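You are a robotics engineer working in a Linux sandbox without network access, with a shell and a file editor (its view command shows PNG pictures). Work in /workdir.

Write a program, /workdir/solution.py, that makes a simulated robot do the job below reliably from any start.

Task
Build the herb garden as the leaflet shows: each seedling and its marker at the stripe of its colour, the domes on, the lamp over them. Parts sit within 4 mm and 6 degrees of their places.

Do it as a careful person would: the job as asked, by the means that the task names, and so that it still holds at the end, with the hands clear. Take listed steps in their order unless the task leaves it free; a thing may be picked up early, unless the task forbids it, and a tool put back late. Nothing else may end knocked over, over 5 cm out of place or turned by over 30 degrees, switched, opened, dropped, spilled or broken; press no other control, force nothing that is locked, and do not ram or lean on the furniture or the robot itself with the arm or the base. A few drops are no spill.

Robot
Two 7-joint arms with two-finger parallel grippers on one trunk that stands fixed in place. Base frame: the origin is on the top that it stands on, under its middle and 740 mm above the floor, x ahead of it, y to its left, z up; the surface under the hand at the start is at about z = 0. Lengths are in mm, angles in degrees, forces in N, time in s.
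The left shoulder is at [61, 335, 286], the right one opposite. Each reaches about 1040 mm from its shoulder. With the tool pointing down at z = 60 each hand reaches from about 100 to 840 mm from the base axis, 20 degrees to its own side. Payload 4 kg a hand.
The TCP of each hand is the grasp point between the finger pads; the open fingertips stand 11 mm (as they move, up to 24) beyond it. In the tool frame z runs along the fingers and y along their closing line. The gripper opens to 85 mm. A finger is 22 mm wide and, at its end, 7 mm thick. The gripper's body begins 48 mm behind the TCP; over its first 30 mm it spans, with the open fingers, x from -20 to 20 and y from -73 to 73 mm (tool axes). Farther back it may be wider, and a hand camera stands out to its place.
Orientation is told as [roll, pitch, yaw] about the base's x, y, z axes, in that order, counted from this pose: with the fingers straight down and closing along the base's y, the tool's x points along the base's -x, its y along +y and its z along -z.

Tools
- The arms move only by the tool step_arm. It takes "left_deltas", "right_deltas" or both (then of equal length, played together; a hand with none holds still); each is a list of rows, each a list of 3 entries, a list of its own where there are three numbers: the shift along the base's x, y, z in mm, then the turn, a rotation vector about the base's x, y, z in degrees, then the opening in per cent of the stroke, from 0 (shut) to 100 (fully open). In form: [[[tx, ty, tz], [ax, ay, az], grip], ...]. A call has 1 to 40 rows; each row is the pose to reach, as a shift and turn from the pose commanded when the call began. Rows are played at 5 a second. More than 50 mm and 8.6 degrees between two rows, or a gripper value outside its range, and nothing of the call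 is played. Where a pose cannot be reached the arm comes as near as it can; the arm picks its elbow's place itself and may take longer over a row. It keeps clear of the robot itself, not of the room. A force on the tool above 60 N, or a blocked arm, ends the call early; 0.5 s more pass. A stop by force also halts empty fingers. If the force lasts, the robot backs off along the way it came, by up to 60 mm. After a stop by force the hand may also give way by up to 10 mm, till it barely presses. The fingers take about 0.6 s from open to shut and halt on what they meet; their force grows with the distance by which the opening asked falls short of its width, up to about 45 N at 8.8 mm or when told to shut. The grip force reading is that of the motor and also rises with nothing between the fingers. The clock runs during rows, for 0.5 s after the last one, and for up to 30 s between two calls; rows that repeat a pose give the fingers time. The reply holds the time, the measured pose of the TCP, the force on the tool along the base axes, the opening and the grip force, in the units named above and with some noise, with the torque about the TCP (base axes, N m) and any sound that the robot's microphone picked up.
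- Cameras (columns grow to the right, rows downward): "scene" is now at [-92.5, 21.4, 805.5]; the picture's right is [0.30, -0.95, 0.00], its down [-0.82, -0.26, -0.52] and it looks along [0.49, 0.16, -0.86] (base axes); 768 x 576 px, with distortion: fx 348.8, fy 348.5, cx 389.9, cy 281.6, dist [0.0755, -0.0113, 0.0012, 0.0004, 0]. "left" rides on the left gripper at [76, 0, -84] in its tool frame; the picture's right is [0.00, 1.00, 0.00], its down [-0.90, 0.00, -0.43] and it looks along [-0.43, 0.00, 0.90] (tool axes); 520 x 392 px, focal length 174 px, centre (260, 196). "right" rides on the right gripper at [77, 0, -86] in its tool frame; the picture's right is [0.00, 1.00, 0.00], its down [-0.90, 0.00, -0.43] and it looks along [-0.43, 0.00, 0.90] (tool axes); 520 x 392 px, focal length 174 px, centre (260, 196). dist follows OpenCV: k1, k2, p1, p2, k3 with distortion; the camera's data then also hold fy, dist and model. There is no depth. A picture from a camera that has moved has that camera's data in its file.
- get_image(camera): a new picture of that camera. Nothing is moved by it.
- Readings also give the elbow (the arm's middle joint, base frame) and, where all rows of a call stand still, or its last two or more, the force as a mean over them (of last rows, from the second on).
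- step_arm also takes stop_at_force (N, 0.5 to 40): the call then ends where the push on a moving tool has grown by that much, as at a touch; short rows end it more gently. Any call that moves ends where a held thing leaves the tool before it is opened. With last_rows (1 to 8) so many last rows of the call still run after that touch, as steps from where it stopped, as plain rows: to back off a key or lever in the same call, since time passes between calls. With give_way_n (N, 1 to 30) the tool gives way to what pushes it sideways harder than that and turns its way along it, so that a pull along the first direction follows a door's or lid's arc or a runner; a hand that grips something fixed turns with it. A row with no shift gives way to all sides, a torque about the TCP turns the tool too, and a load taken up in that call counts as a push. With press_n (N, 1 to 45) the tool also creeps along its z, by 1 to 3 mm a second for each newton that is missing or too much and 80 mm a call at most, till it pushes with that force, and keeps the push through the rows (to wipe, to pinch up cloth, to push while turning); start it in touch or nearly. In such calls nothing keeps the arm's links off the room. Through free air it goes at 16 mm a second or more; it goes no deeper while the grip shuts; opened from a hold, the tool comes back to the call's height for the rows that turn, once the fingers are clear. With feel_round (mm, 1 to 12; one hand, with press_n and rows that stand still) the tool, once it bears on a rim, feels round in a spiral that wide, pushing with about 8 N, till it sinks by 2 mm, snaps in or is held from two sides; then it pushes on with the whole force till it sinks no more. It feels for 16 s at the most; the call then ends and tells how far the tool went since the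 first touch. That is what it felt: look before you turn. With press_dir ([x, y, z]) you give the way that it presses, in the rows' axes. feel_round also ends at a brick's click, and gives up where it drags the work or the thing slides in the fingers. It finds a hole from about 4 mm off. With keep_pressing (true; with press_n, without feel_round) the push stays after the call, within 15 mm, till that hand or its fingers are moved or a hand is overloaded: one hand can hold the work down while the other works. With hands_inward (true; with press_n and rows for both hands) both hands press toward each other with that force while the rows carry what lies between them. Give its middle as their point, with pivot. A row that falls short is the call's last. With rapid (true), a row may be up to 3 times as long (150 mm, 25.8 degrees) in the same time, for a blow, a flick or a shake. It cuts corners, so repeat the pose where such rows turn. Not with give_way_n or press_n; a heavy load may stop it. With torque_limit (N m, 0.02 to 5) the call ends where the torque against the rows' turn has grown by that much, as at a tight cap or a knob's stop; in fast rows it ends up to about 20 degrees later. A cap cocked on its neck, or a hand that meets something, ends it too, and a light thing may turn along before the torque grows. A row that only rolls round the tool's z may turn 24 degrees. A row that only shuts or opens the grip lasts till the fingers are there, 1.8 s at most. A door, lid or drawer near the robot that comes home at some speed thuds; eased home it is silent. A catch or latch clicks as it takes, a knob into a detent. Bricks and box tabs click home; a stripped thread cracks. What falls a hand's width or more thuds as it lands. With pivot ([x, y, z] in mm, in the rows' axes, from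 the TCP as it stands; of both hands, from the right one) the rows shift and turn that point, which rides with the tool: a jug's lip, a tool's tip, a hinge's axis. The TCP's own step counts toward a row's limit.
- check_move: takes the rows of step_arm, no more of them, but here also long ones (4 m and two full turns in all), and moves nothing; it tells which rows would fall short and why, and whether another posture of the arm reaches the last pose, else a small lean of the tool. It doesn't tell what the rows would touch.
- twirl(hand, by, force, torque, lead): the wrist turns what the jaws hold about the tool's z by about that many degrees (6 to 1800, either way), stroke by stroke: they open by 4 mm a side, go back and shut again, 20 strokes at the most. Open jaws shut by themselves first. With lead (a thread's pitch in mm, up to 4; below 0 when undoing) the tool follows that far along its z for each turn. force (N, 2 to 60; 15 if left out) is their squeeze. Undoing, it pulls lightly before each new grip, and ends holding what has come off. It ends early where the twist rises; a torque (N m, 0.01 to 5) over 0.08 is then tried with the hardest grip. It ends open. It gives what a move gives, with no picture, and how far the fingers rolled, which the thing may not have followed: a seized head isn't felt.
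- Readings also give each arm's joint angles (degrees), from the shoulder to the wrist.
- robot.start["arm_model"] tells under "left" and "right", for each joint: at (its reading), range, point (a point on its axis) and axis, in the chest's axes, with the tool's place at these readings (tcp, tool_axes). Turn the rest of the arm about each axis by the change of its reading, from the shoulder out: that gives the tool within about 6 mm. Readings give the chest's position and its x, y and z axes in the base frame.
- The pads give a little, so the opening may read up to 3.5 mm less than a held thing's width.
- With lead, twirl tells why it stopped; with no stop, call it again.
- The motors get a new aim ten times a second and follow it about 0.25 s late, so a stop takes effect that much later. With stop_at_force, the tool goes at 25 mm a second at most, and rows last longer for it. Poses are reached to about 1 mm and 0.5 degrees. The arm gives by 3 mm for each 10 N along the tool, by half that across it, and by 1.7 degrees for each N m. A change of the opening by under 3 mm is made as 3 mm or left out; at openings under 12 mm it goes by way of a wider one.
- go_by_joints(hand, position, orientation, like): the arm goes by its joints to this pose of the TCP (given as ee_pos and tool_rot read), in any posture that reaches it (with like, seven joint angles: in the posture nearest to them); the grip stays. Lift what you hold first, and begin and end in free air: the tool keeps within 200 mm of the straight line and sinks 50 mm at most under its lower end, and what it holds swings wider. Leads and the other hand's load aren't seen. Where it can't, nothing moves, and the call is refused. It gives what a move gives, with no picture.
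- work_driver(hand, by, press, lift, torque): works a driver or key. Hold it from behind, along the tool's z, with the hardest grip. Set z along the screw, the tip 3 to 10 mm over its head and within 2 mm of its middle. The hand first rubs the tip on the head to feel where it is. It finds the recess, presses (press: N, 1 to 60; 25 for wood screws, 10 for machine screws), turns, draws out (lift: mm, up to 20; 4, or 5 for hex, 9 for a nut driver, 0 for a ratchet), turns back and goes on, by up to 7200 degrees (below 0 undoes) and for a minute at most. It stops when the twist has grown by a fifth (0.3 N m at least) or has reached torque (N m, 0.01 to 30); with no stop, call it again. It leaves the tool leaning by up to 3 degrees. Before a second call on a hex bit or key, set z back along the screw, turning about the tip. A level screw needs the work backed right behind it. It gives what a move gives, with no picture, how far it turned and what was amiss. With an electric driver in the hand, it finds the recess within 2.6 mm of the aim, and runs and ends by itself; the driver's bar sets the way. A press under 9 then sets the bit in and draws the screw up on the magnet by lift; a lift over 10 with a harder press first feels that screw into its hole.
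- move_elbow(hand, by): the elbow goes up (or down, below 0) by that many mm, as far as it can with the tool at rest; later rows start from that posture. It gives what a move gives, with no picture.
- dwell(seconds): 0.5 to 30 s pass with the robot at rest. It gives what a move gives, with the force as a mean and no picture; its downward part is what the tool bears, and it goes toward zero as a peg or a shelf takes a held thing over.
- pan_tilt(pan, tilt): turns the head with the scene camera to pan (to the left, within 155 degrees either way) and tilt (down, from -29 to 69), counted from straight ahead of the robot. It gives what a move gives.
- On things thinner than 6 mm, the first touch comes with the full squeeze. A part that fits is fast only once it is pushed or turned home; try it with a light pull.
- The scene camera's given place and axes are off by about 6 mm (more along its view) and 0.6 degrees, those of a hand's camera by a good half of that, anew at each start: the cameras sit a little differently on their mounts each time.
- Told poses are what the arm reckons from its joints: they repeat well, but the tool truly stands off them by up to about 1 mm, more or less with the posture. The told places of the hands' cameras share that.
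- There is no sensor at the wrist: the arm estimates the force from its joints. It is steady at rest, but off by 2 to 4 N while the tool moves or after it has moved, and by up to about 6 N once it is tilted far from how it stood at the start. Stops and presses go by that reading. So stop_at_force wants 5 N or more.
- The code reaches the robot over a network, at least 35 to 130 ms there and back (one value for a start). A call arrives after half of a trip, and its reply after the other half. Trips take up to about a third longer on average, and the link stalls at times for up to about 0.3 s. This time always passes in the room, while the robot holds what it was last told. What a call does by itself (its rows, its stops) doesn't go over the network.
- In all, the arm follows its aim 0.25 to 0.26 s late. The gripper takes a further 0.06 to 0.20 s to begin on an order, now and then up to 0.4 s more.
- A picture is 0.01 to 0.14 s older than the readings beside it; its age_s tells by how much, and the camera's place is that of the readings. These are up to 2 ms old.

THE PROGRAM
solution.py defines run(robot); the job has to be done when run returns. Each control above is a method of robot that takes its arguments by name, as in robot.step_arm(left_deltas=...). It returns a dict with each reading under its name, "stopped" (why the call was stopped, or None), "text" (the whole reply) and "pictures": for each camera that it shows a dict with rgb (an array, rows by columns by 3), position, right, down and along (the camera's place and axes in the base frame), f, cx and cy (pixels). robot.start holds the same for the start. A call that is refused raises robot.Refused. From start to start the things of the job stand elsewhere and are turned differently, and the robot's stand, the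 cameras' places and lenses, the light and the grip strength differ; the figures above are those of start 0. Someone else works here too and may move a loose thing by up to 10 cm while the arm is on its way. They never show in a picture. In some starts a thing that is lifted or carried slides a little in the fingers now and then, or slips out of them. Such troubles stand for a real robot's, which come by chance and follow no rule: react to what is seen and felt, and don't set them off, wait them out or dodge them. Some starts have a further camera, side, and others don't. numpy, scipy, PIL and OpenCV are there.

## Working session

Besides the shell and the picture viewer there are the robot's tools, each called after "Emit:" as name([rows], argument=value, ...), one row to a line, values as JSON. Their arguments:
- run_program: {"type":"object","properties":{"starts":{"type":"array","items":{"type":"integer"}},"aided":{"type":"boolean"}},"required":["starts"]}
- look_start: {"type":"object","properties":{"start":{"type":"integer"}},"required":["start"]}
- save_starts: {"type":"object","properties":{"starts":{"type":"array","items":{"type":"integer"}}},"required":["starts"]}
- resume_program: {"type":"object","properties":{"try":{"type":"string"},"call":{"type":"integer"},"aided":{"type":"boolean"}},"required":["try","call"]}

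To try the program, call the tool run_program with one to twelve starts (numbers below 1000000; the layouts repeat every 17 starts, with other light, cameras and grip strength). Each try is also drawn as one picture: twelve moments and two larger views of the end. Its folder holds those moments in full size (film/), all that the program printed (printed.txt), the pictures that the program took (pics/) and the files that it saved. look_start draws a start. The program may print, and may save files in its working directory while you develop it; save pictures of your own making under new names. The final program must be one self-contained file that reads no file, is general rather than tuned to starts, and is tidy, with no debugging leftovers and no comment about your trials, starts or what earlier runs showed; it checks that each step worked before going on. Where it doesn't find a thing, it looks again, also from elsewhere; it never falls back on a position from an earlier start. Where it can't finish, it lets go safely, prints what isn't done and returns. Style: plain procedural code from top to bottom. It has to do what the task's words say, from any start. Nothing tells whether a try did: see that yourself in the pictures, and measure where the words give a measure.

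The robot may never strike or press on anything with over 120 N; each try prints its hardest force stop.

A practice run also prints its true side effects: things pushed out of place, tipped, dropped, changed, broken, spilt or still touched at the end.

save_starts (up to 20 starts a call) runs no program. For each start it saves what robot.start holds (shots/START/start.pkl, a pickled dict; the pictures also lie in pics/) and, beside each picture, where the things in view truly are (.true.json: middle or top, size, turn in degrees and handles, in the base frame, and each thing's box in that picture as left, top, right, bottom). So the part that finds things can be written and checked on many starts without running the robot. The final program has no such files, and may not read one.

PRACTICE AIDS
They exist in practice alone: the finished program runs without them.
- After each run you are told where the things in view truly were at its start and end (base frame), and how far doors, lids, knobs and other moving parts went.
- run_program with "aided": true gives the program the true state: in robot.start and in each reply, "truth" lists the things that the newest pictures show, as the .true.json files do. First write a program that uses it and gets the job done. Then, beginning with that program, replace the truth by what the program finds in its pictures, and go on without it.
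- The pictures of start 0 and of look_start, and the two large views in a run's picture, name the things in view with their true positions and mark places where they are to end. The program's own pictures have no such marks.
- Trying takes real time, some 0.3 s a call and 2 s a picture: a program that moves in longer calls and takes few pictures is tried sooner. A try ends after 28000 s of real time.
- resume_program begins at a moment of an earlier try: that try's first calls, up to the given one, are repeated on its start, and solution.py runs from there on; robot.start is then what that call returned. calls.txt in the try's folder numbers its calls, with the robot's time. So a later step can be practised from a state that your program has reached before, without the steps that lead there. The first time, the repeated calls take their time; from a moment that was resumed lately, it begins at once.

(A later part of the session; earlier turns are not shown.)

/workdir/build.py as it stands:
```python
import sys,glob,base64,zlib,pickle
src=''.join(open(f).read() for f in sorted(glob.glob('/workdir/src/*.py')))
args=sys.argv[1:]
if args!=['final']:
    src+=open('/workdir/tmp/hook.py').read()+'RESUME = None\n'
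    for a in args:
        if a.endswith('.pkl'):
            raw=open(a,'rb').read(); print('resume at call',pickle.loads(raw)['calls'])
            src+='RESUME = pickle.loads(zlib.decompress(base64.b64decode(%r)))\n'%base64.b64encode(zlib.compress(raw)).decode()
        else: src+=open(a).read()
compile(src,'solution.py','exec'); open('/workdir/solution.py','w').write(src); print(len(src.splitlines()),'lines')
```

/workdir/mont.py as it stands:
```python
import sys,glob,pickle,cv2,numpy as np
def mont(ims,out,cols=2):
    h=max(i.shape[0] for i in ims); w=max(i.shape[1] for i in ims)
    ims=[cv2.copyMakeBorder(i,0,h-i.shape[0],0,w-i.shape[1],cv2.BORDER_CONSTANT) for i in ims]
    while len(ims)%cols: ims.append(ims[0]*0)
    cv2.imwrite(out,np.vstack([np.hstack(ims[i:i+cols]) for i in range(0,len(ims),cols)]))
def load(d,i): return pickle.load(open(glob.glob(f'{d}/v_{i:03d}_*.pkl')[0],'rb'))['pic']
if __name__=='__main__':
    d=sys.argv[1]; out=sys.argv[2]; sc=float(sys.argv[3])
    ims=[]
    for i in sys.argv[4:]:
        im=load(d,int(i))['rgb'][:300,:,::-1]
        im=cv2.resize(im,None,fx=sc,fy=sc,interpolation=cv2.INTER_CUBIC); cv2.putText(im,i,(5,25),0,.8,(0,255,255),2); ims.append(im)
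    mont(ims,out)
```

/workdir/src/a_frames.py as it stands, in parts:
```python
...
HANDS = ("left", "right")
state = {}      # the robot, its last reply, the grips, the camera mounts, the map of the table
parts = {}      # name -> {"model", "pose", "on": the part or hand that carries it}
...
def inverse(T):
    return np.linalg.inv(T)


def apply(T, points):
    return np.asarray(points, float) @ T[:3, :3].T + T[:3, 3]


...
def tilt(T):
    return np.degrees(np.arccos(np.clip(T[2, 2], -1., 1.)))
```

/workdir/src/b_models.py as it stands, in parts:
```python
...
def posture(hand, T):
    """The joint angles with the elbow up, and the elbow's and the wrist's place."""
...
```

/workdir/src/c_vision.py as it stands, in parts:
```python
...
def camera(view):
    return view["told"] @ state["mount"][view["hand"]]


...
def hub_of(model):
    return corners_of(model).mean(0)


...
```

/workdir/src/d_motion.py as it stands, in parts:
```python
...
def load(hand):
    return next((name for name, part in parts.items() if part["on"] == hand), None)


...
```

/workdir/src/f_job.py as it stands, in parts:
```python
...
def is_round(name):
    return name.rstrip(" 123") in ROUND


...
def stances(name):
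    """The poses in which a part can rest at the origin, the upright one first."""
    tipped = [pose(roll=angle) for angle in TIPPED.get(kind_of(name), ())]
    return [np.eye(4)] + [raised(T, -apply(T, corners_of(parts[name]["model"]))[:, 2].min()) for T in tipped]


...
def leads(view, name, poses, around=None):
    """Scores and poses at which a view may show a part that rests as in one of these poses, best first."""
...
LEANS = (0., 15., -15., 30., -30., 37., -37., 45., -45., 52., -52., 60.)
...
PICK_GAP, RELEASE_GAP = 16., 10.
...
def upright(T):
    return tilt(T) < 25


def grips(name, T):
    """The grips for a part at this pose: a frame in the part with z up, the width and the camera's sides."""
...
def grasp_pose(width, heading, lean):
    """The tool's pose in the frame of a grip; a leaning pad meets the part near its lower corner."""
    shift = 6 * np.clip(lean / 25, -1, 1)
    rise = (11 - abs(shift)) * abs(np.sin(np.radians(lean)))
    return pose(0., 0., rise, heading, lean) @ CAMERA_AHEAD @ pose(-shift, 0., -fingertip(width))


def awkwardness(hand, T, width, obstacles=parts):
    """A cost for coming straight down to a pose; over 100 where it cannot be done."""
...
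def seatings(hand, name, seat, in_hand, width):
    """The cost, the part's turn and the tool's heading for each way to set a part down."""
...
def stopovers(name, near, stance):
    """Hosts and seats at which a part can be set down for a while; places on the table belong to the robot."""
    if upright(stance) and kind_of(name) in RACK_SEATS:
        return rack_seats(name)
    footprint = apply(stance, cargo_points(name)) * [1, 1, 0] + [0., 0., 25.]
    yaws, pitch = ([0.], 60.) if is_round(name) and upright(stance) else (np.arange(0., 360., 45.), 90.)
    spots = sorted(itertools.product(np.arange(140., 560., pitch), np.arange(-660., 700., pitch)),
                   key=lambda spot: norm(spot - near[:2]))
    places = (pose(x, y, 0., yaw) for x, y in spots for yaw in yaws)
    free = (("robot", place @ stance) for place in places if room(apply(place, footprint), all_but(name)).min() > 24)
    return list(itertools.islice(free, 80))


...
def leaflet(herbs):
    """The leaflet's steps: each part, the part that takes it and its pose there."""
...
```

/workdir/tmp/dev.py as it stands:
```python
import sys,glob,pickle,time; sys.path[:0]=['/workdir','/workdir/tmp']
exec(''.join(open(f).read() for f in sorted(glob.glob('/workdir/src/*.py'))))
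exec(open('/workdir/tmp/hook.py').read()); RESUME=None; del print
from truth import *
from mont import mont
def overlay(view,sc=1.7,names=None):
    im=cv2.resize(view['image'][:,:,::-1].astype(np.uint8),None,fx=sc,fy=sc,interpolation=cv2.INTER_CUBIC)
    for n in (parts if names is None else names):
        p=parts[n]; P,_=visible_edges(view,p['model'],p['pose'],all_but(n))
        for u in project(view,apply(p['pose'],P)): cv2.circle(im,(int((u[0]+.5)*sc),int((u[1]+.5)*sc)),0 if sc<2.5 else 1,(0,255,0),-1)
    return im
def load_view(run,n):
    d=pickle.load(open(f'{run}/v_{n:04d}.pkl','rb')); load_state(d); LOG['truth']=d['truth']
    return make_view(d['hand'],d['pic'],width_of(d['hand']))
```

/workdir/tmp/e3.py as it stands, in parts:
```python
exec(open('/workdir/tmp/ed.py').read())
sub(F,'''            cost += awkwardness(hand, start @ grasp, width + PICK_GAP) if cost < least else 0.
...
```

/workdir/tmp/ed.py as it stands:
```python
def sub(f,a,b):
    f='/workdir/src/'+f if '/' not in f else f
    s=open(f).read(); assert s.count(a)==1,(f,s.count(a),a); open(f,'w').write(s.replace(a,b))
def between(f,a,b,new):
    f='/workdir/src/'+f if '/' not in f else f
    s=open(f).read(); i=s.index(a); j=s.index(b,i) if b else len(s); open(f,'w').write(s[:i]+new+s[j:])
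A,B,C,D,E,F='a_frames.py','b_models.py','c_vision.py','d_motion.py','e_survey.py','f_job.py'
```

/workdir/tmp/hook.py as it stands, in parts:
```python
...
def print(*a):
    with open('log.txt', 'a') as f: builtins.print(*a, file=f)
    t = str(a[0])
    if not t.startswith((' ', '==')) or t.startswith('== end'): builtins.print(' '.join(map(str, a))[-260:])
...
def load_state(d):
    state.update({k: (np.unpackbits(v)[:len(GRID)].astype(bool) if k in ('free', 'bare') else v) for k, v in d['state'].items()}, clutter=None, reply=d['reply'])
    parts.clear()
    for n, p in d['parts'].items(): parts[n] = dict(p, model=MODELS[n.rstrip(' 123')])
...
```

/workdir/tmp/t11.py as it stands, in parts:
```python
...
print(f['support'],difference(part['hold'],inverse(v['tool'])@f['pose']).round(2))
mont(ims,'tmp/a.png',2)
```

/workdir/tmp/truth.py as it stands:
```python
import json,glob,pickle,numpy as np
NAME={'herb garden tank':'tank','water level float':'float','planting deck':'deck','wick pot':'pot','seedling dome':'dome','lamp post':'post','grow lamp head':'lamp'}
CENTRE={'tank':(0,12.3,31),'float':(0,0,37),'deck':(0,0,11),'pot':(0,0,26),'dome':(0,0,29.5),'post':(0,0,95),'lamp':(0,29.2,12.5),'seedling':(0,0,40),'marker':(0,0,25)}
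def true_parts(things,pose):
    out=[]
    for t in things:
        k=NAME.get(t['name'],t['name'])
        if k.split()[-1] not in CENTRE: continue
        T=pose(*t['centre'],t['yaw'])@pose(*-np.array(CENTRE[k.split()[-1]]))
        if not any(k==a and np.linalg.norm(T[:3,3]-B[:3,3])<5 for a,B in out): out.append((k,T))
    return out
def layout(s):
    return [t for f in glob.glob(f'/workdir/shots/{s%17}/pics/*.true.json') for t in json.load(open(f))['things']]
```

```bash
cd /workdir && grep "grasp deck" runs/022_start62/log.txt; cat > tmp/t19.py <<'E'
exec(open('/workdir/tmp/dev.py').read())
f,name=sys.argv[1],sys.argv[2]
d=pickle.load(open(f,'rb')); load_state(d); state['tried']=[]
T=parts[name]['pose']
host,seat=[(h,s) for n_,h,s in leaflet(d['herbs']) if n_==name][0]
goal=parts[host]['pose']@seat
print(T[:3,3].round(),goal[:3,3].round())
for hand in HANDS:
  for lean in sorted(LEANS):
    for k,(grip,width,headings) in enumerate(grips(name,T)):
      for heading in headings:
        g=grip@grasp_pose(width,heading,lean)
        a=awkwardness(hand,T@g,width+PICK_GAP); e=min(seatings(hand,name,goal,inverse(g),width))[0]
        if min(a,e)<100 and max(a,e)<135: print(hand,lean,k,heading,'pick',round(a),'place',round(e),posture(hand,T@g)[0].round(),posture(hand,goal@g)[0].round())
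E
python3 tmp/t19.py runs/022_start62/s_float.pkl deck; echo;  python3 tmp/t19.py runs/022_start62/s_deck.pkl deck
```

```text
    grasp deck c26 left [71, 282, 35, 15, 15, 0] at [-40, -37, 34] 27.1s VIA robot [200.0, 540.0, 0.0] -135 tilt 0
    grasp deck c21 left [63, 328, 34, 24, 15, 0] at [-40, -37, 34] 30.3s VIA robot [200.0, 540.0, 0.0] -135 tilt 0
    grasp deck c25 left [30, 298, 35, -75, 30, 0] at [-40, -27, 35] 14.2s
[103. 483.   0.] [211. 228.  52.]

[103. 483.   0.] [213. 228.  51.]
```

```bash
cd /workdir && cat > tmp/e4.py <<'EOF'
exec(open('/workdir/tmp/ed.py').read())
sub(F,'''    yaws, pitch = ([0.], 60.) if is_round(name) and upright(stance) else (np.arange(0., 360., 45.), 90.)
''','''    yaws = [0.] if is_round(name) and upright(stance) else np.arange(0., 360., 45.)
    pitch = 60. if upright(stance) else 90.
''')
sub(F,'itertools.islice(free, 80)','itertools.islice(free, 160)')
EOF
python3 tmp/e4.py; (python3 tmp/dry.py runs/022_start62 runs/021_start48 2>&1 | grep -E "grasp|FAIL|sim|rror|:" | cut -c1-130 > tmp/d1.txt &  python3 tmp/dry.py runs/022_start51 runs/022_start65 runs/022_start66 2>&1 | grep -E "grasp|FAIL|sim|rror|:" | cut -c1-130 > tmp/d2.txt; wait); grep -vE " c[0-9] " tmp/d1.txt tmp/d2.txt
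```

```text
tmp/d1.txt:    grasp deck c27 left [71, 282, 35, 15, 15, 0] at [-40, -37, 34] 18.4s VIA robot [200.0, 540.0, 0.0] -135 tilt 0
tmp/d1.txt:    grasp deck c26 left [30, 298, 35, -75, 30, 0] at [-40, -27, 35] 7.0s
tmp/d1.txt:    grasp pot 1 c11 left [-57, 487, 67, 82, 30, 0] at [5, 1, 67] 2.5s
tmp/d1.txt:    grasp basil marker c24 left [-15, 347, 60, -74, 52, 0] at [15, 0, 53] 2.7s
tmp/d1.txt:    grasp thyme marker c14 left [19, 351, 63, -108, 30, 0] at [7, 0, 55] 0.4s
tmp/d1.txt:  sim 430
tmp/d1.txt:    grasp thyme marker c11 left [-33, 394, 63, -72, 30, 0] at [7, 0, 55] 0.9s
tmp/d1.txt:  sim 397
tmp/d2.txt:    grasp deck c10 left [74, 312, 34, 4, 15, 0] at [40, -37, 34] 8.3s VIA robot [260.0, 540.0, 0.0] 45 tilt 0
tmp/d2.txt:  sim 413
tmp/d2.txt:    grasp pot 2 c13 right [-24, 454, 67, -138, 30, 0] at [-6, 0, 67] 3.3s
tmp/d2.txt:    grasp thyme marker c11 left [-33, 395, 63, -72, 30, 0] at [7, 0, 55] 0.6s
tmp/d2.txt:  sim 400
tmp/d2.txt:    grasp deck c16 left [20, 282, 35, -28, 15, 0] at [40, -37, 34] 17.2s
tmp/d2.txt:    grasp pot 2 c14 right [-24, 311, 66, 2, 37, 0] at [7, -4, 66] 4.6s
tmp/d2.txt:  sim 409
```

```bash
cd /workdir && python3 build.py tmp/x_drop.py
```

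```text
2011 lines
```

Emit:
run_program(starts=[103,104,106,108,110,111,112,114], aided=true)

```text
start 103: the simulator could not run this start; take another

start 104: the program ran to its end; ended at 1684 s after 729 calls; force stops 0; side effects: none; picture: runs/023_start104/film.png
truly, at the start (base frame, mm): herb garden tank middle [190.0, 157.0, 31.0], turned 169.0 degrees; water level float middle [313.0, 23.0, 37.0], turned -166.0 degrees; planting deck middle [144.0, 460.0, 11.0], turned 6.0 degrees; wick pot middle [202.0, -428.0, 26.0], turned -103.0 degrees; basil seedling middle [353.0, -194.0, 40.0], turned -103.0 degrees; basil marker middle [493.0, 345.0, 33.0], turned -118.0 degrees; seedling dome middle [365.0, -100.0, 30.0], turned -72.0 degrees; wick pot middle [216.0, -86.0, 26.0], turned 147.0 degrees; thyme seedling middle [195.0, -211.0, 40.0], turned -118.0 degrees; thyme marker middle [543.0, 436.0, 33.0], turned -118.0 degrees; seedling dome middle [551.0, -216.0, 30.0], turned -108.0 degrees; wick pot middle [516.0, -415.0, 26.0], turned 127.0 degrees; chives seedling middle [119.0, -2.0, 40.0], turned 159.0 degrees; chives marker middle [518.0, 391.0, 33.0], turned -118.0 degrees; seedling dome middle [425.0, -313.0, 30.0], turned 169.0 degrees; lamp post middle [566.0, 480.0, 101.0], turned -118.0 degrees
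truly, at the end (base frame, mm): herb garden tank middle [194.0, 158.0, 31.0], turned 168.0 degrees; water level float middle [302.0, 62.0, 9.0], turned -135.0 degrees; planting deck middle [197.0, 170.0, 63.0], turned 168.0 degrees; wick pot middle [117.0, 174.0, 46.0], turned -130.0 degrees; basil seedling middle [273.0, 142.0, 64.0], turned -60.0 degrees; basil marker middle [396.0, 321.0, 5.0], turned -87.0 degrees; seedling dome middle [116.0, 173.0, 91.0], turned -30.0 degrees; wick pot middle [273.0, 142.0, 46.0], turned 132.0 degrees; thyme seedling middle [196.0, 158.0, 64.0], turned -149.0 degrees; thyme marker middle [206.0, 212.0, 61.0], turned -12.0 degrees; seedling dome middle [195.0, 158.0, 91.0], turned 123.0 degrees; wick pot middle [195.0, 158.0, 46.0], turned 93.0 degrees; chives seedling middle [118.0, 174.0, 64.0], turned 160.0 degrees; chives marker middle [518.0, 391.0, 33.0], turned -118.0 degrees; seedling dome middle [273.0, 142.0, 91.0], turned -177.0 degrees; lamp post middle [182.0, 99.0, 115.0], turned 168.0 degrees
float: it has slipped out of the fingers
float: it is no longer where it was
float: it is no longer where it was
float: it is no longer where it was
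float: it is no longer where it was
deck: it has slipped out of the fingers
pot 1: it is not between the fingers
pot 1: it has slipped out of the fingers
pot 2: it has slipped out of the fingers
pot 2: the pot 2 is nowhere to be seen
pot 2: the fingers did not get hold of it
pot 2: the right hand did not arrive: stopped in row 33 (right hand): the arm was blocked (upper arm on something outside); the commanded pose is now the measured one
pot 3: it has slipped out of the fingers
basil seedling: it has slipped out of the fingers
thyme seedling: it has slipped out of the fingers
chives seedling: it has slipped out of the fingers
basil marker: it has slipped out of the fingers
basil marker: the basil marker is nowhere to be seen
basil marker: the basil marker is nowhere to be seen
basil marker: the basil marker is nowhere to be seen
basil marker: the basil marker is nowhere to be seen
thyme marker: it has slipped out of the fingers
chives marker: no hand can take it to its place
chives marker: no hand can take it to its place
chives marker: no hand can take it to its place
chives marker: no hand can take it to its place
chives marker: no hand can take it to its place
dome 1: it has slipped out of the fingers
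dome 2: it has slipped out of the fingers
dome 3: it has slipped out of the fingers
post: it has slipped out of the fingers
lamp: it has slipped out of the fingers
The herb garden is built.
== end t 1684 wall 9666

start 106: the simulator could not run this start; take another

start 108: the simulator could not run this start; take another

start 110: the simulator could not run this start; take another

start 111: the simulator could not run this start; take another

start 112: the simulator could not run this start; take another

start 114: the simulator could not run this start; take another
```

```bash
cd /workdir; ls runs | grep 023; ls runs/023_start103 2>/dev/null | head; grep -E "^== |pin |VIA" runs/023_start104/log.txt | cut -c1-190
```

```text
023_start103
023_start104
023_start106
023_start108
023_start110
023_start111
023_start112
023_start114
log.txt
pics
printed.txt
s_deck.pkl
s_float.pkl
s_pot_1.pkl
solution.py
v_0003.pkl
v_0004.pkl
v_0006.pkl
== float call 36 t 110 wall 272
    pin float m0.65 [180.0, 126.0, 22.0] tilt 101 free
== found float #50 lost False on None at [186.0, 162.0, 15.0] tilt 101 true [([187.0, 163.0, 17.0], 99, 158.0)]
    grasp float c6 right [76, 520, 32, 6, 0, 0] at [0, 19, 46] 692.3s VIA robot [320.0, -30.0, 12.0] 90 tilt 90
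    pin float m0.85 [329.0, -31.0, 13.0] tilt 90 flat
== found float #79 lost False on None at [366.0, -29.0, 13.0] tilt 90 true [([365.0, -30.0, 12.0], 91, 91.0)]
    grasp float c28 right [33, 570, 30, -30, 30, 0] at [0, 17, 57] 844.1s VIA robot [440.0, 60.0, 0.0] 0 tilt 0
    pin float m0.88 [328.0, -31.0, 13.0] tilt 90 flat
== found float #89 lost False on None at [365.0, -29.0, 13.0] tilt 90 true [([365.0, -30.0, 12.0], 91, 91.0)]
    grasp float c31 right [33, 570, 29, -30, 30, 0] at [0, 17, 57] 1482.4s VIA robot [440.0, 60.0, 0.0] 0 tilt 0
    pin float m0.87 [329.0, -31.0, 13.0] tilt 90 flat
== found float #99 lost False on None at [366.0, -29.0, 13.0] tilt 90 true [([365.0, -30.0, 12.0], 91, 91.0)]
    grasp float c34 right [33, 570, 29, -31, 30, 0] at [0, 17, 57] 1024.9s VIA robot [440.0, 60.0, 0.0] 0 tilt 0
== FAILED float
== deck call 105 t 380 wall 4738
    pin deck m0.86 [147.0, 459.0, 0.0] tilt 0 flat
== found deck #122 lost False on None at [147.0, 459.0, 11.0] tilt 0 true [([147.0, 458.0, 11.0], 0, 8.0)]
== ok deck tries 2
== pot 1 call 150 t 464 wall 4871
    pin pot 1 m0.83 [264.0, 119.0, 59.0] tilt 63 free
== found pot 1 #180 lost False on None at [268.0, 142.0, 70.0] tilt 63 true [([268.0, 142.0, 71.0], 63, 160.0)]
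== ok pot 1 tries 3
== pot 2 call 198 t 559 wall 5024
== found pot 2 #221 lost True on None at [531.0, -315.0, 129.0] tilt 0 true [([611.0, -423.0, 26.0], 180, -36.0)]
    pin pot 2 m0.66 [611.0, -421.0, 54.0] tilt 180 flat
== found pot 2 #226 lost False on None at [611.0, -421.0, 28.0] tilt 180 true [([611.0, -423.0, 26.0], 180, -36.0)]
    grasp pot 2 c59 left [-60, 719, 33, -155, 45, 0] at [-8, -6, 20] 1570.9s VIA robot [320.0, 420.0, 18.0] 180 tilt 76
    pin pot 2 m0.77 [617.0, -425.0, 53.0] tilt 180 flat
== found pot 2 #246 lost False on None at [617.0, -425.0, 27.0] tilt 180 true [([616.0, -425.0, 26.0], 180, -36.0)]
    grasp pot 2 c38 right [14, 548, 33, 82, 45, 0] at [-2, -10, 20] 1151.0s VIA robot [500.0, -120.0, 18.0] 0 tilt 76
    grasp pot 2 c16 right [2, 440, 47, 88, -30, 0] at [0, 18, 49] 17.5s VIA robot [380.0, 60.0, 0.0] 0 tilt 0
    grasp pot 2 c17 right [2, 440, 47, 88, -30, 0] at [0, 18, 49] 15.5s VIA robot [380.0, 60.0, 0.0] 0 tilt 0
== ok pot 2 tries 5
== pot 3 call 302 t 851 wall 8147
    pin pot 3 m0.79 [202.0, -428.0, 1.0] tilt 0 flat
== found pot 3 #317 lost False on None at [202.0, -428.0, 27.0] tilt 0 true [([201.0, -428.0, 26.0], 0, -96.0)]
== ok pot 3 tries 2
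== basil seedling call 335 t 916 wall 8246
    pin basil seedling m0.85 [352.0, -195.0, 0.0] tilt 0 flat
== found basil seedling #351 lost False on None at [352.0, -195.0, 41.0] tilt 0 true [([351.0, -195.0, 40.0], 0, -109.0)]
== ok basil seedling tries 2
== thyme seedling call 369 t 968 wall 8320
    pin thyme seedling m0.91 [193.0, -202.0, 1.0] tilt 0 flat
== found thyme seedling #384 lost False on None at [193.0, -202.0, 41.0] tilt 0 true [([193.0, -203.0, 40.0], 0, -108.0)]
== ok thyme seedling tries 2
== chives seedling call 402 t 1031 wall 8412
    pin chives seedling m0.69 [146.0, 141.0, 59.0] tilt 1 free
== found chives seedling #419 lost False on None at [146.0, 141.0, 100.0] tilt 1 true [([146.0, 141.0, 98.0], 0, 157.0)]
== ok chives seedling tries 2
== basil marker call 439 t 1099 wall 8510
== found basil marker #464 lost True on None at [400.0, 311.0, 149.0] tilt 0 true [([396.0, 321.0, 5.0], 97, -87.0)]
== found basil marker #479 lost True on None at [400.0, 311.0, 149.0] tilt 0 true [([396.0, 321.0, 5.0], 97, -87.0)]
== found basil marker #492 lost True on None at [400.0, 311.0, 149.0] tilt 0 true [([396.0, 321.0, 5.0], 97, -87.0)]
== found basil marker #505 lost True on None at [400.0, 311.0, 149.0] tilt 0 true [([396.0, 321.0, 5.0], 97, -87.0)]
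== FAILED basil marker
== thyme marker call 506 t 1232 wall 8679
== found thyme marker #517 lost False on rack at [543.0, 438.0, 33.0] tilt 0 true [([543.0, 437.0, 33.0], 0, -117.0)]
== ok thyme marker tries 2
== chives marker call 535 t 1274 wall 8740
== FAILED chives marker
== dome 1 call 537 t 1280 wall 8750
    pin dome 1 m0.81 [403.0, -21.0, 27.0] tilt 90 flat
== found dome 1 #553 lost False on None at [380.0, -3.0, 27.0] tilt 90 true [([380.0, -4.0, 27.0], 90, -127.0)]
== ok dome 1 tries 2
== dome 2 call 571 t 1345 wall 8839
    pin dome 2 m0.94 [647.0, -226.0, 27.0] tilt 90 flat
== found dome 2 #589 lost False on None at [642.0, -197.0, 28.0] tilt 90 true [([643.0, -198.0, 27.0], 90, -169.0)]
    grasp dome 2 c6 right [4, 600, 39, -83, 15, 0] at [0, 12, 20] 382.9s VIA robot [500.0, -120.0, 28.0] 180 tilt 90
== ok dome 2 tries 2
== dome 3 call 625 t 1478 wall 9388
    pin dome 3 m0.55 [340.0, -46.0, -1.0] tilt 0 flat
== found dome 3 #640 lost False on None at [340.0, -46.0, 29.0] tilt 0 true [([340.0, -46.0, 30.0], 0, -64.0)]
== ok dome 3 tries 2
== post call 658 t 1544 wall 9475
    pin post m0.72 [504.0, 616.0, 7.0] tilt 90 flat
== found post #674 lost False on None at [489.0, 522.0, 7.0] tilt 90 true [([488.0, 522.0, 7.0], 90, -171.0)]
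== ok post tries 2
== lamp call 692 t 1617 wall 9572
    pin lamp m0.86 [497.0, 130.0, 0.0] tilt 0 flat
== found lamp #707 lost False on None at [468.0, 131.0, 13.0] tilt 0 true []
== ok lamp tries 2
== end t 1684 wall 9666
```

```bash
cd /workdir && for s in 103 106 108 110 111 112 114; do echo "--- $s $(ls -la --time-style=full-iso runs/023_start$s/log.txt | awk '{print substr($7,1,8)}')"; grep -E "^== (found|FAIL)|VIA|^[a-z]" runs/023_start$s/log.txt | grep -v "slipped" | sed -E 's/lost False on None //; s/\.0//g; s/^== found/F/; s/^ +grasp/G/' | cut -c1-135; grep -E "^== .* call" runs/023_start$s/log.txt | tail -1; done
```

```text
--- 103 02:40:21
F float #62 lost True on None at [461, 334, 280] tilt 0 true [([561, 298, 9], 99, 46)]
float: the float is nowhere to be seen
F float #76 lost True on None at [461, 334, 280] tilt 0 true [([561, 298, 9], 99, 46)]
float: the float is nowhere to be seen
F float #89 lost True on None at [461, 334, 280] tilt 0 true [([561, 298, 9], 99, 46)]
float: the float is nowhere to be seen
F float #102 lost True on None at [461, 334, 280] tilt 0 true [([561, 298, 9], 99, 46)]
float: the float is nowhere to be seen
== FAILED float
F deck #121 at [140, 103, 12] tilt 0 true [([139, 101, 11], 0, -94)]
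pot 1: it is not between the fingers
F pot 1 #171 at [248, -319, 24] tilt 76 true [([248, -320, 24], 77, 164)]
G pot 1 c11 left [-75, 685, 36, 136, 0, 0] at [0, 9, 42] 2627s VIA robot [500, 60, 18] -135 tilt 76
== pot 1 call 150 t 409 wall 822
--- 106 02:46:32
F float #57 at [172, 24, 10] tilt 99 true [([173, 23, 9], 99, -84)]
G float c20 left [-72, 319, 29, 59, 0, 0] at [0, 22, 47] 1719.4s VIA robot [140, 240, 12] 90 tilt 90
float: its place cannot be reached with this hold
G float c9 right [72, 373, 26, -117, 0, 0] at [0, 19, 47] 1895.4s VIA robot [140, 240, 12] 90 tilt 90
== float call 40 t 104 wall 209
--- 108 04:04:52
F float #57 at [445, 29, 9] tilt 99 true [([445, 28, 9], 99, 136)]
G float c6 right [43, 498, 27, 7, 0, 0] at [0, 14, 6] 1096.9s VIA robot [410, 60, 12] -135 tilt 90
float: it is no longer where it was
F float #69 at [445, 29, 9] tilt 99 true [([445, 28, 9], 99, 136)]
G float c6 left [-41, 488, 27, -90, 0, 0] at [0, 14, 6] 1563.1s VIA robot [410, 60, 12] -135 tilt 90
float: it is no longer where it was
F float #82 at [445, 29, 9] tilt 99 true [([445, 28, 9], 99, 136)]
G float c12 left [-32, 495, 29, 80, 15, 0] at [0, 16, 8] 1241.1s VIA robot [320, 150, 12] 45 tilt 90
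float: it is no longer where it was
F float #94 at [445, 28, 9] tilt 99 true [([445, 28, 9], 99, 136)]
G float c9 left [-41, 488, 35, -90, 0, 0] at [0, 21, 5] 605s VIA robot [320, 150, 12] 135 tilt 90
float: it is no longer where it was
== FAILED float
F deck #117 at [236, 42, 11] tilt 0 true [([236, 42, 11], 0, -106)]
F pot 1 #168 lost True on None at [282, -291, 129] tilt 0 true [([223, -319, 24], 77, 73)]
pot 1: the pot 1 is nowhere to be seen
F pot 1 #182 lost True on None at [282, -291, 129] tilt 0 true [([223, -319, 24], 77, 73)]
pot 1: the pot 1 is nowhere to be seen
F pot 1 #195 lost True on None at [282, -291, 129] tilt 0 true [([223, -319, 24], 77, 73)]
pot 1: the pot 1 is nowhere to be seen
F pot 1 #208 lost True on None at [282, -291, 129] tilt 0 true [([223, -319, 24], 77, 73)]
pot 1: the pot 1 is nowhere to be seen
== FAILED pot 1
F pot 2 #229 at [426, -325, 27] tilt 0 true [([426, -326, 26], 0, -169)]
F pot 3 #265 at [360, -328, 84] tilt 0 true [([361, -328, 84], 0, 54)]
F basil seedling #297 at [171, -424, 19] tilt 90 true [([172, -426, 19], 90, -170)]
G basil seedling c18 right [-61, 284, 39, -19, 30, 0] at [0, 20, 40] 346.7s VIA robot [140, -480, 14] -45 tilt 82
F thyme seedling #352 at [458, -412, 41] tilt 0 true [([458, -413, 40], 0, 6)]
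chives seedling: it is no longer where it was
F chives seedling #377 at [390, -395, 19] tilt 90 true [([390, -396, 19], 90, 120)]
chives seedling: no hand can take it to its place
== chives seedling call 370 t 913 wall 6245
--- 110 03:29:26
F float #57 at [301, 174, 18] tilt 100 true [([300, 175, 17], 99, 87)]
float: no hand can take it to its place
== float call 40 t 104 wall 273
--- 111 02:34:26
F float #58 at [429, -224, 37] tilt 0 true [([429, -224, 37], 0, -129)]
F deck #90 at [304, 35, 27] tilt 7 true [([302, 35, 27], 7, -2)]
F pot 1 #138 at [538, -561, 27] tilt 0 true [([539, -560, 26], 0, 176)]
F pot 2 #170 at [160, -431, 23] tilt 76 true [([160, -431, 24], 77, -174)]
G pot 2 c19 right [-27, 302, 41, -15, 29, -16] at [5, 18, 26] 2428s VIA robot [410, -390, 18] 0 tilt 76
== pot 2 call 156 t 345 wall 717
--- 112 04:26:14
F float #59 at [334, 276, 45] tilt 0 true [([333, 276, 45], 0, -7)]
F deck #95 at [322, 187, 83] tilt 5 true [([322, 187, 83], 4, -96)]
F pot 1 #134 at [435, -5, 25] tilt 76 true [([436, -5, 24], 77, 7)]
G pot 1 c46 right [30, 469, 45, -101, 15, 0] at [0, 16, 45] 1245.6s VIA robot [500, -360, 0] 0 tilt 0
F pot 3 #219 lost True on None at [134, -126, 129] tilt 0 true [([134, -130, 26], 0, 171)]
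pot 3: the pot 3 is nowhere to be seen
F pot 3 #232 lost True on None at [134, -126, 129] tilt 0 true [([134, -130, 26], 0, 171)]
pot 3: the pot 3 is nowhere to be seen
F pot 3 #245 lost True on None at [134, -126, 129] tilt 0 true [([134, -130, 26], 0, 171)]
pot 3: the pot 3 is nowhere to be seen
F pot 3 #258 lost True on None at [134, -126, 129] tilt 0 true [([134, -130, 26], 0, 171)]
pot 3: the pot 3 is nowhere to be seen
== FAILED pot 3
F basil seedling #273 at [389, -86, 41] tilt 0 true [([389, -86, 40], 0, 21)]
F basil seedling #287 at [460, 82, 20] tilt 90 true [([459, 82, 19], 90, 124)]
G basil seedling c1 left [-31, 473, 33, -115, 0, 0] at [0, 13, 46] 1538.9s VIA robot [410, 420, 14] -135 tilt 82
G basil seedling c23 left [55, 316, 35, 80, 37, 0] at [0, 13, 57] 43.5s VIA robot [440, 420, 0] 0 tilt 0
F thyme seedling #355 at [297, -87, 41] tilt 0 true [([296, -87, 40], 0, 72)]
chives seedling: it does not go into its place
chives seedling: it does not go into its place
chives seedling: it does not go into its place
chives seedling: it does not go into its place
chives seedling: it does not go into its place
== FAILED chives seedling
F basil marker #798 lost True on None at [334, 433, 134] tilt 1 true [([172, 368, 5], 97, -70)]
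basil marker: the basil marker is nowhere to be seen
F basil marker #811 lost True on None at [334, 433, 134] tilt 1 true [([172, 368, 5], 97, -70)]
basil marker: the basil marker is nowhere to be seen
F basil marker #826 lost True on None at [334, 433, 134] tilt 1 true [([172, 368, 5], 97, -70)]
basil marker: the basil marker is nowhere to be seen
F basil marker #839 lost True on None at [334, 433, 134] tilt 1 true [([172, 368, 5], 97, -70)]
basil marker: the basil marker is nowhere to be seen
== FAILED basil marker
F thyme marker #853 lost False on rack at [488, 546, 33] tilt 0 true [([488, 545, 33], 0, -68)]
F chives marker #893 lost True on None at [407, 195, 149] tilt 0 true [([432, 223, 5], 97, -12)]
chives marker: the chives marker is nowhere to be seen
F chives marker #906 at [431, 223, 5] tilt 96 true [([432, 223, 5], 97, -12)]
chives marker: no hand can take it to its place
F chives marker #911 at [432, 223, 4] tilt 96 true [([432, 223, 5], 97, -12)]
chives marker: no hand can take it to its place
F chives marker #916 at [432, 223, 5] tilt 96 true [([432, 223, 5], 97, -12)]
chives marker: no hand can take it to its place
== FAILED chives marker
F dome 1 #931 at [352, -203, 28] tilt 0 true [([352, -202, 30], 0, 132)]
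F dome 2 #963 at [406, 105, 26] tilt 90 true [([407, 106, 27], 90, 85)]
dome 2: no hand can take it to its place
== dome 2 call 949 t 2069 wall 6893
--- 114 02:51:20
F deck #74 at [232, 565, 11] tilt 0 true [([231, 564, 11], 0, 23)]
F deck #87 at [234, 565, 10] tilt 0 true [([233, 564, 11], 0, 23)]
F pot 1 #134 at [329, -106, 25] tilt 76 true [([328, -107, 24], 77, 107)]
G pot 1 c20 left [-69, 492, 45, -97, 15, 0] at [0, 16, 45] 369.7s VIA robot [200, -240, 0] 0 tilt 0
pot 1: no free way for the left hand
F pot 2 #186 at [437, 69, 24] tilt 76 true [([437, 69, 24], 77, -32)]
G pot 2 c10 right [43, 480, 42, -61, 0, 14] at [0, 18, 26] 2990.5s VIA robot [410, -30, 18] 135 tilt 76
== pot 2 call 171 t 413 wall 1171
```

```bash
cd /workdir && cat > tmp/t20.py <<'E'
exec(open('/workdir/tmp/dev.py').read())
import builtins; print=builtins.print
ims=[]
for run,lo,hi,name in (('103',45,62,'float'),('108',150,168,'pot 1'),('112',200,219,'pot 3'),('104',448,464,'basil marker'),('112',785,798,'basil marker'),('104',205,221,'pot 2'),('112',878,893,'chives marker')):
    run='runs/023_start'+run; first=True
    for n in range(lo,hi+1):
        if not os.path.exists(f'{run}/v_{n:04d}.pkl'): continue
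        v=load_view(run,n)
        if not parts[name].get('lost'): continue
        L=leads(v,name,stances(name))
        print(run[-3:],n,name,camera(v)[:3,3].round(),[(round(s,2),apply(T,hub_of(parts[name]['model'])).round().astype(int).tolist(),round(tilt(T))) for s,T in L[:3]])
        if first: im=overlay(v,1.05); cv2.putText(im,f'{run[-3:]} {n} {name}',(5,20),0,.6,(0,255,255),2); ims.append(im); first=False
mont(ims,'tmp/a.png',3)
E
sed -i '1a import os' tmp/t20.py; python3 tmp/t20.py | cut -c1-170
```

```text
103 52 float [550. 186. 275.] [(0.84, [552, 305, 11], 99), (0.81, [554, 304, 12], 90), (0.38, [528, 164, 11], 99)]
103 54 float [301. 273. 276.] [(0.78, [552, 303, 12], 90), (0.73, [553, 304, 11], 99), (0.66, [561, 329, 11], 99)]
103 56 float [523. 247. 328.] [(0.9, [553, 306, 11], 99), (0.87, [552, 306, 12], 90), (0.49, [719, 83, 11], 99)]
103 60 float [398. 408. 312.] [(0.4, [32, 569, 11], 99), (0.4, [-3, 585, 11], 99), (0.4, [-7, 583, 12], 90)]
103 62 float [315. 321. 311.] [(0.82, [554, 305, 12], 90), (0.79, [555, 305, 11], 99), (0.53, [557, 329, 12], 90)]
108 157 pot 1 [ 360. -355.  314.] [(0.95, [213, -318, 26], 76), (0.81, [224, -320, 35], 0), (0.78, [218, -318, 17], 180)]
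108 159 pot 1 [ 332. -203.  314.] [(0.9, [213, -319, 26], 76), (0.8, [227, -316, 26], 76), (0.76, [230, -321, 26], 76)]
108 161 pot 1 [ 377. -285.  314.] [(0.97, [212, -318, 26], 76), (0.84, [223, -317, 35], 0), (0.79, [218, -320, 17], 180)]
108 163 pot 1 [ 350. -352.  314.] [(0.97, [214, -318, 26], 76), (0.76, [226, -322, 26], 76), (0.72, [225, -319, 35], 0)]
108 165 pot 1 [ -81. -162.  278.] [(0.95, [213, -316, 26], 76), (0.88, [217, -317, 26], 76), (0.81, [215, -313, 26], 76)]
108 168 pot 1 [ 540. -239.  334.] [(0.67, [664, 280, 26], 76), (0.64, [663, 272, 26], 76), (0.61, [666, 277, 26], 76)]
112 208 pot 3 [ 187. -215.  315.] [(0.84, [135, -131, 35], 0), (0.76, [131, -124, 17], 180), (0.72, [136, -129, 26], 76)]
112 210 pot 3 [213. -58. 315.] [(0.84, [133, -131, 35], 0), (0.69, [133, -133, 26], 76), (0.69, [135, -134, 26], 76)]
112 212 pot 3 [167. -69. 278.] [(0.81, [135, -131, 35], 0), (0.59, [135, -131, 26], 76), (0.57, [141, -136, 26], 76)]
112 214 pot 3 [ 214. -111.  279.] [(0.77, [134, -130, 35], 0), (0.59, [134, -132, 26], 76), (0.56, [135, -132, 26], 76)]
112 217 pot 3 [ 355. -132.  320.] [(0.99, [133, -131, 35], 0), (0.82, [122, -129, 26], 76), (0.72, [133, -131, 26], 76)]
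112 219 pot 3 [376. -70. 319.] [(0.98, [133, -131, 35], 0), (0.81, [121, -133, 26], 76), (0.71, [134, -129, 26], 76)]
104 452 basil marker [414. 209. 311.] [(0.79, [402, 322, 5], 96), (0.65, [406, 314, 21], 0), (0.65, [406, 314, 21], 0)]
104 454 basil marker [499. 343. 311.] [(0.8, [401, 321, 5], 96), (0.63, [410, 318, 21], 0), (0.63, [410, 318, 21], 0)]
104 456 basil marker [314. 118. 312.] [(0.81, [401, 322, 5], 96), (0.6, [381, 301, 21], 0), (0.6, [381, 301, 21], 0)]
104 458 basil marker [575. 309. 312.] [(0.77, [401, 321, 5], 96), (0.66, [417, 321, 21], 0), (0.66, [417, 321, 21], 0)]
104 462 basil marker [377. 371. 311.] [(0.76, [376, 325, 21], 0), (0.76, [376, 325, 21], 0), (0.72, [401, 322, 5], 96)]
104 464 basil marker [385. 333. 275.] []
112 786 basil marker [388. 345. 315.] [(0.79, [168, 366, 5], 96), (0.58, [167, 365, 5], 96), (0.56, [193, 369, 21], 0)]
112 788 basil marker [414. 502. 314.] [(0.8, [167, 365, 5], 96), (0.65, [197, 377, 21], 0), (0.65, [197, 377, 21], 0)]
112 790 basil marker [353. 351. 314.] [(0.78, [167, 366, 5], 96), (0.58, [290, 243, 21], 0), (0.56, [170, 363, 5], 96)]
112 792 basil marker [599. 507. 314.] [(0.78, [168, 364, 5], 96), (0.64, [213, 378, 21], 0), (0.64, [213, 378, 21], 0)]
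112 796 basil marker [354. 131. 315.] [(0.62, [169, 366, 5], 96), (0.59, [184, 365, 5], 96), (0.51, [179, 348, 21], 0)]
112 798 basil marker [379. 728. 314.] [(0.84, [168, 366, 5], 96), (0.62, [195, 406, 21], 0), (0.62, [195, 406, 21], 0)]
104 211 pot 2 [ 550. -220.  312.] [(0.8, [608, -414, 26], 76), (0.72, [601, -417, 26], 76), (0.71, [607, -420, 17], 180)]
104 213 pot 2 [ 577. -402.  312.] [(0.9, [612, -422, 17], 180), (0.87, [608, -420, 35], 0), (0.75, [619, -419, 26], 76)]
104 217 pot 2 [ 598. -160.  312.] [(0.72, [610, -430, 26], 76), (0.7, [611, -430, 26], 76), (0.68, [611, -413, 26], 76)]
104 221 pot 2 [ 393. -329.  277.] []
112 883 chives marker [428.  95. 314.] [(0.88, [431, 219, 5], 96), (0.77, [433, 220, 21], 0), (0.77, [433, 220, 21], 0)]
112 885 chives marker [505. 232. 314.] [(0.87, [431, 218, 5], 96), (0.68, [424, 239, 5], 96), (0.66, [446, 235, 5], 96)]
112 887 chives marker [319. 119. 315.] [(0.92, [431, 218, 5], 96), (0.71, [424, 223, 21], 0), (0.71, [424, 223, 21], 0)]
112 889 chives marker [571. 311. 315.] [(0.86, [431, 218, 5], 96), (0.76, [445, 239, 21], 0), (0.76, [445, 239, 21], 0)]
112 891 chives marker [381. -65. 315.] [(0.85, [432, 215, 5], 96), (0.73, [430, 203, 21], 0), (0.73, [430, 203, 21], 0)]
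112 893 chives marker [442. -67. 314.] [(0.73, [434, 218, 5], 96), (0.65, [433, 239, 5], 96), (0.65, [447, 225, 5], 96)]
```

View /workdir/tmp/a.png

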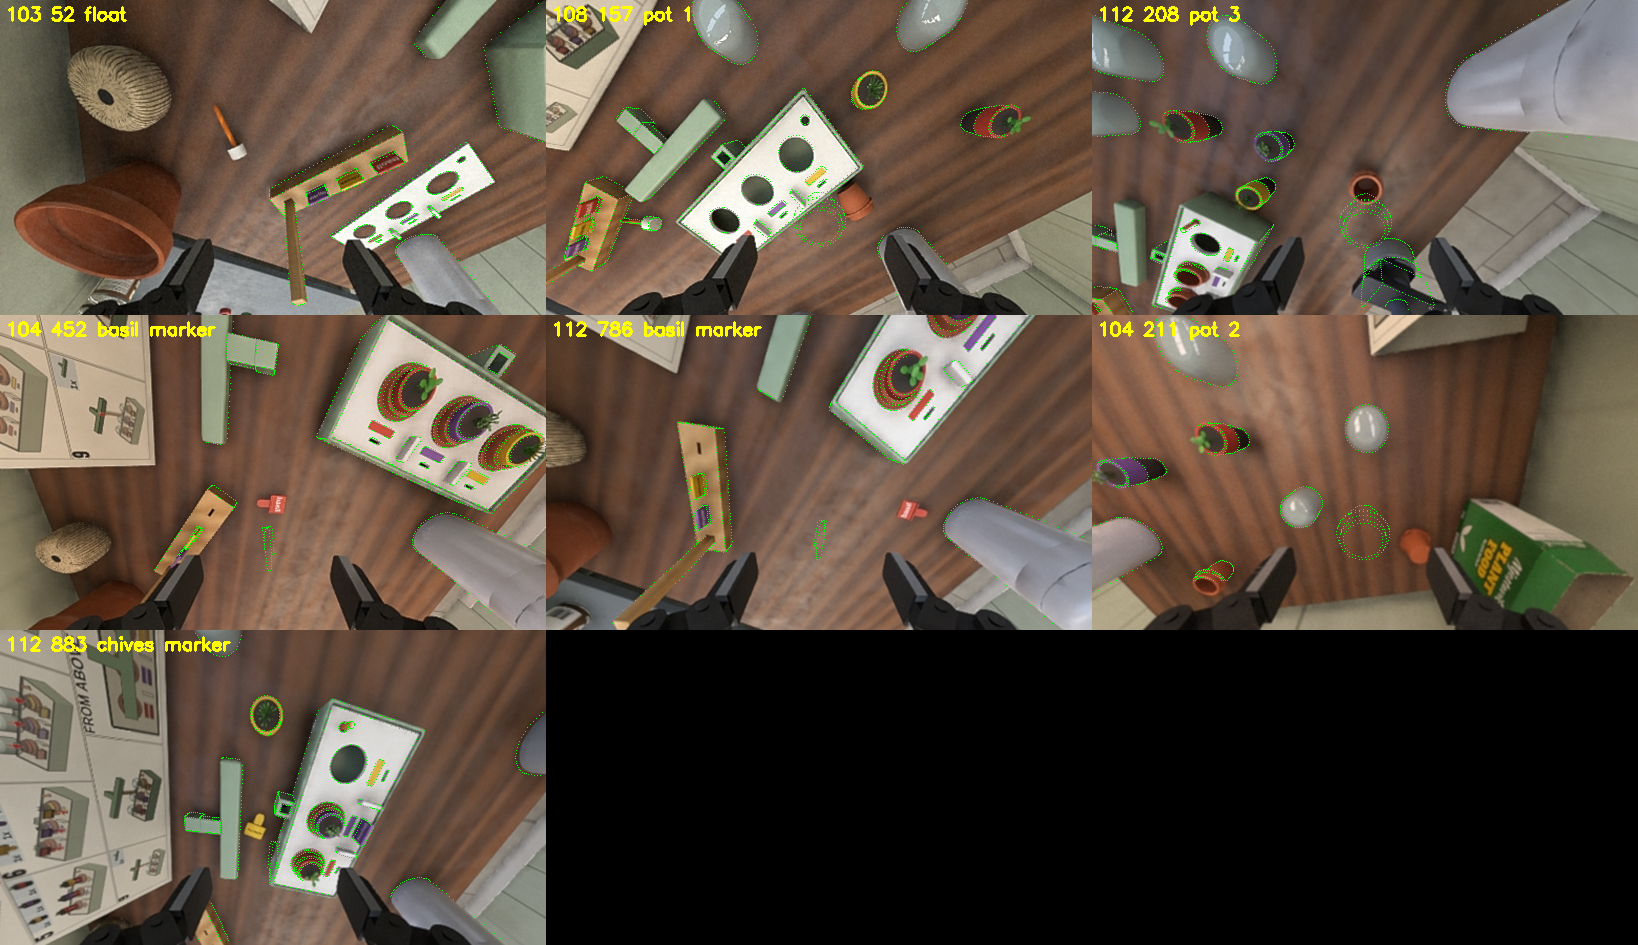

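```bash
cd /workdir && grep -B7 "no longer" runs/023_start108/log.txt | grep -E "rec|pict" | head -12 | cut -c1-120; grep -B7 "no longer" runs/023_start104/log.txt | grep -E "rec|pict" | head -5 | cut -c1-120; grep -B3 -A3 "blocked\|did not get" runs/023_start104/log.txt | cut -c1-200;  grep -B4  "no free way" runs/023_start114/log.txt | cut -c1-200; grep -B6  "cannot be reached" runs/023_start106/log.txt | cut -c1-200
```

```text
  #64 picture right
    rec float sp0.8 m0.32 s0.84 n81 d[-0.1, -0.1, -0.3, -0.0, 0.0, -0.3]
    rec float sp3.0 m0.33 s0.85 n82 d[-0.2, -0.2, -0.6, -0.0, 0.0, -0.4]
    rec float sp6.0 m0.33 s0.84 n82 d[-1.1, -0.3, -0.6, -0.0, 0.0, -0.4]
    rec float sp3.0 m0.33 s0.85 n82 d[-0.2, -0.2, -0.4, -0.0, 0.0, -0.0]
    rec float sp6.0 m0.10 s0.66 n46 d[0.0, -0.3, -0.1, -0.0, 0.0, 0.1]
    rec float sp3.0 m0.10 s0.66 n46 d[-0.7, -0.9, 0.1, -0.0, 0.0, -0.1]
  #77 picture left
    rec float sp0.8 m0.16 s0.89 n72 d[0.9, 0.6, -0.1, -0.0, 0.0, 0.1]
    rec float sp3.0 m0.16 s0.92 n72 d[1.1, 0.9, -0.5, -0.0, 0.0, 0.1]
    rec float sp6.0 m0.15 s0.91 n72 d[1.2, 1.3, -0.5, -0.0, 0.0, 0.1]
    rec float sp3.0 m0.16 s0.93 n72 d[0.1, 0.2, -0.4, -0.0, 0.0, -0.0]
    rec thyme seedling sp0.8 m0.83 s0.83 n112 d[-0.7, -0.6, 0.5, 0.0, -0.0, -0.0]
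    rec thyme seedling sp3.0 m0.83 s0.83 n112 d[-1.8, -1.3, 0.2, 0.0, -0.0, -0.0]
  #74 picture right
    rec float sp0.8 m0.35 s0.66 n79 d[-0.4, -0.0, 0.1, -0.0, 0.0, -0.0]
    rec float sp3.0 m0.37 s0.71 n81 d[-4.0, 0.0, -0.6, 0.0, -0.1, -0.0]
  #237 step l t674 n2 [604.1, -417.6, 37.0] [0.1, -45.4, -35.0] F[1.8, 0.2, 6.0] w47.6 f0.1 q[54, 86, -39, 22, 75, 42, 128] 
  #238 step l t675 n2 [604.1, -417.6, 37.0] [0.1, -45.4, -35.0] F[1.7, 0.2, 6.0] w47.6 f0.0 q[54, 86, -39, 22, 75, 42, 128] 
  #239 step l t676 n2 [603.3, -416.5, 32.6] [-0.4, -45.0, -34.7] F[0.7, 0.6, 2.6] w72.4 f0.0 q[54, 86, -39, 22, 75, 42, 128] 
pot 2: the fingers did not get hold of it
  #240 step l t678 n6 [604.0, -416.2, 92.8] [-0.3, -45.0, -34.7] F[1.0, 0.2, 2.7] w72.4 f0.0 q[54, 81, -40, 22, 72, 46, 132] 
  #241 step l t687 n40 [285.8, 533.0, 340.5] [0.1, -5.5, 145.1] F[1.3, 0.4, 0.7] w72.4 f0.1 q[-40, 0, -3, 100, 5, 81, 71] 
  #242 step l t689 n6 [246.2, 551.7, 340.0] [0.1, 0.1, 170.1] F[0.9, 0.2, 0.6] w72.4 f0.0 q[-46, -3, 4, 103, 0, 80, 60] 
--
  #263 step r t760 n2 [499.8, -137.7, 31.5] [-4.9, 58.0, 86.3] F[-1.1, -4.0, -3.7] w66.8 f0.0 q[58, 74, 26, 63, 17, 87, -139] 
  #264 step r t762 n6 [500.0, -137.2, 86.6] [-4.9, 57.9, 86.3] F[1.1, -1.4, -2.9] w66.4 f0.1 q[58, 68, 27, 64, 18, 90, -136] 
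    grasp pot 2 c16 right [2, 440, 47, 88, -30, 0] at [0, 18, 49] 17.5s VIA robot [380.0, 60.0, 0.0] 0 tilt 0
  #265 step r t781 n38 [498.2, -132.0, 268.0] [0.9, 32.3, -103.7] F[-1.8, -4.0, -0.3] w72.4 f0.1 q[-43, 45, -85, 102, 30, 49, 31] stopped in row 33 (right hand): the arm was blocked (upper arm on some
pot 2: the right hand did not arrive: stopped in row 33 (right hand): the arm was blocked (upper arm on something outside); the commanded pose is now the measured one
    grasp pot 2 c17 right [2, 440, 47, 88, -30, 0] at [0, 18, 49] 15.5s VIA robot [380.0, 60.0, 0.0] 0 tilt 0
  #266 step r t792 n1 [498.0, -133.4, 279.3] [0.7, 32.2, -104.1] F[-1.4, -3.3, -0.9] w72.4 f0.1 q[-43, 44, -86, 100, 29, 51, 31] 
  #267 go_b r t796 n0 [498.0, -131.8, 280.0] [0.9, 32.2, -103.8] F[-1.0, -2.1, 0.6] w72.4 f0.1 q[4, 16, -1, 102, -37, 55, 90] 
   depth 0 [ 0.   0.1  0.6 -0.   0.4 -0. ] True
  #151 step l t370 n2 [216.0, -236.3, 45.8] [0.3, 60.8, 15.3] F[-3.3, 2.3, 3.5] w66.0 f0.1 q[42, 77, -20, 54, -35, 82, 128] 
  #152 step l t372 n6 [215.6, -236.3, 100.6] [0.2, 60.7, 15.3] F[-3.3, 1.5, 2.3] w66.0 f0.1 q[42, 71, -21, 56, -35, 83, 125] 
    grasp pot 1 c7 left [-76, 587, 64, -134, 0, 0] at [0, 0, 64] 8.5s
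pot 1: no free way for the left hand
  #62 picture left
    rec float sp0.8 m0.72 s0.72 n81 d[-0.2, -0.2, -0.1, 0.0, 0.0, -0.1]
    rec float sp3.0 m0.72 s0.72 n81 d[-0.2, -0.2, -0.1, 0.0, 0.0, -0.1]
  #63 step l t190 n2 [158.7, 27.2, 28.4] [-0.2, 0.1, 166.6] F[-0.4, 1.6, 0.3] w22.9 f0.1 q[72, 33, 0, 130, 1, 17, -59] 
  #64 step l t191 n2 [158.6, 26.9, 28.3] [0.2, -0.1, 166.6] F[-0.3, 0.2, 0.1] w6.8 f27.1 q[71, 33, -1, 130, 1, 16, -59] 
  #65 step l t193 n6 [159.4, 27.7, 89.1] [0.2, -0.1, 166.6] F[-0.3, -0.8, 0.0] w6.8 f26.2 q[70, 23, -1, 128, 0, 29, -58] 
float: its place cannot be reached with this hold
```

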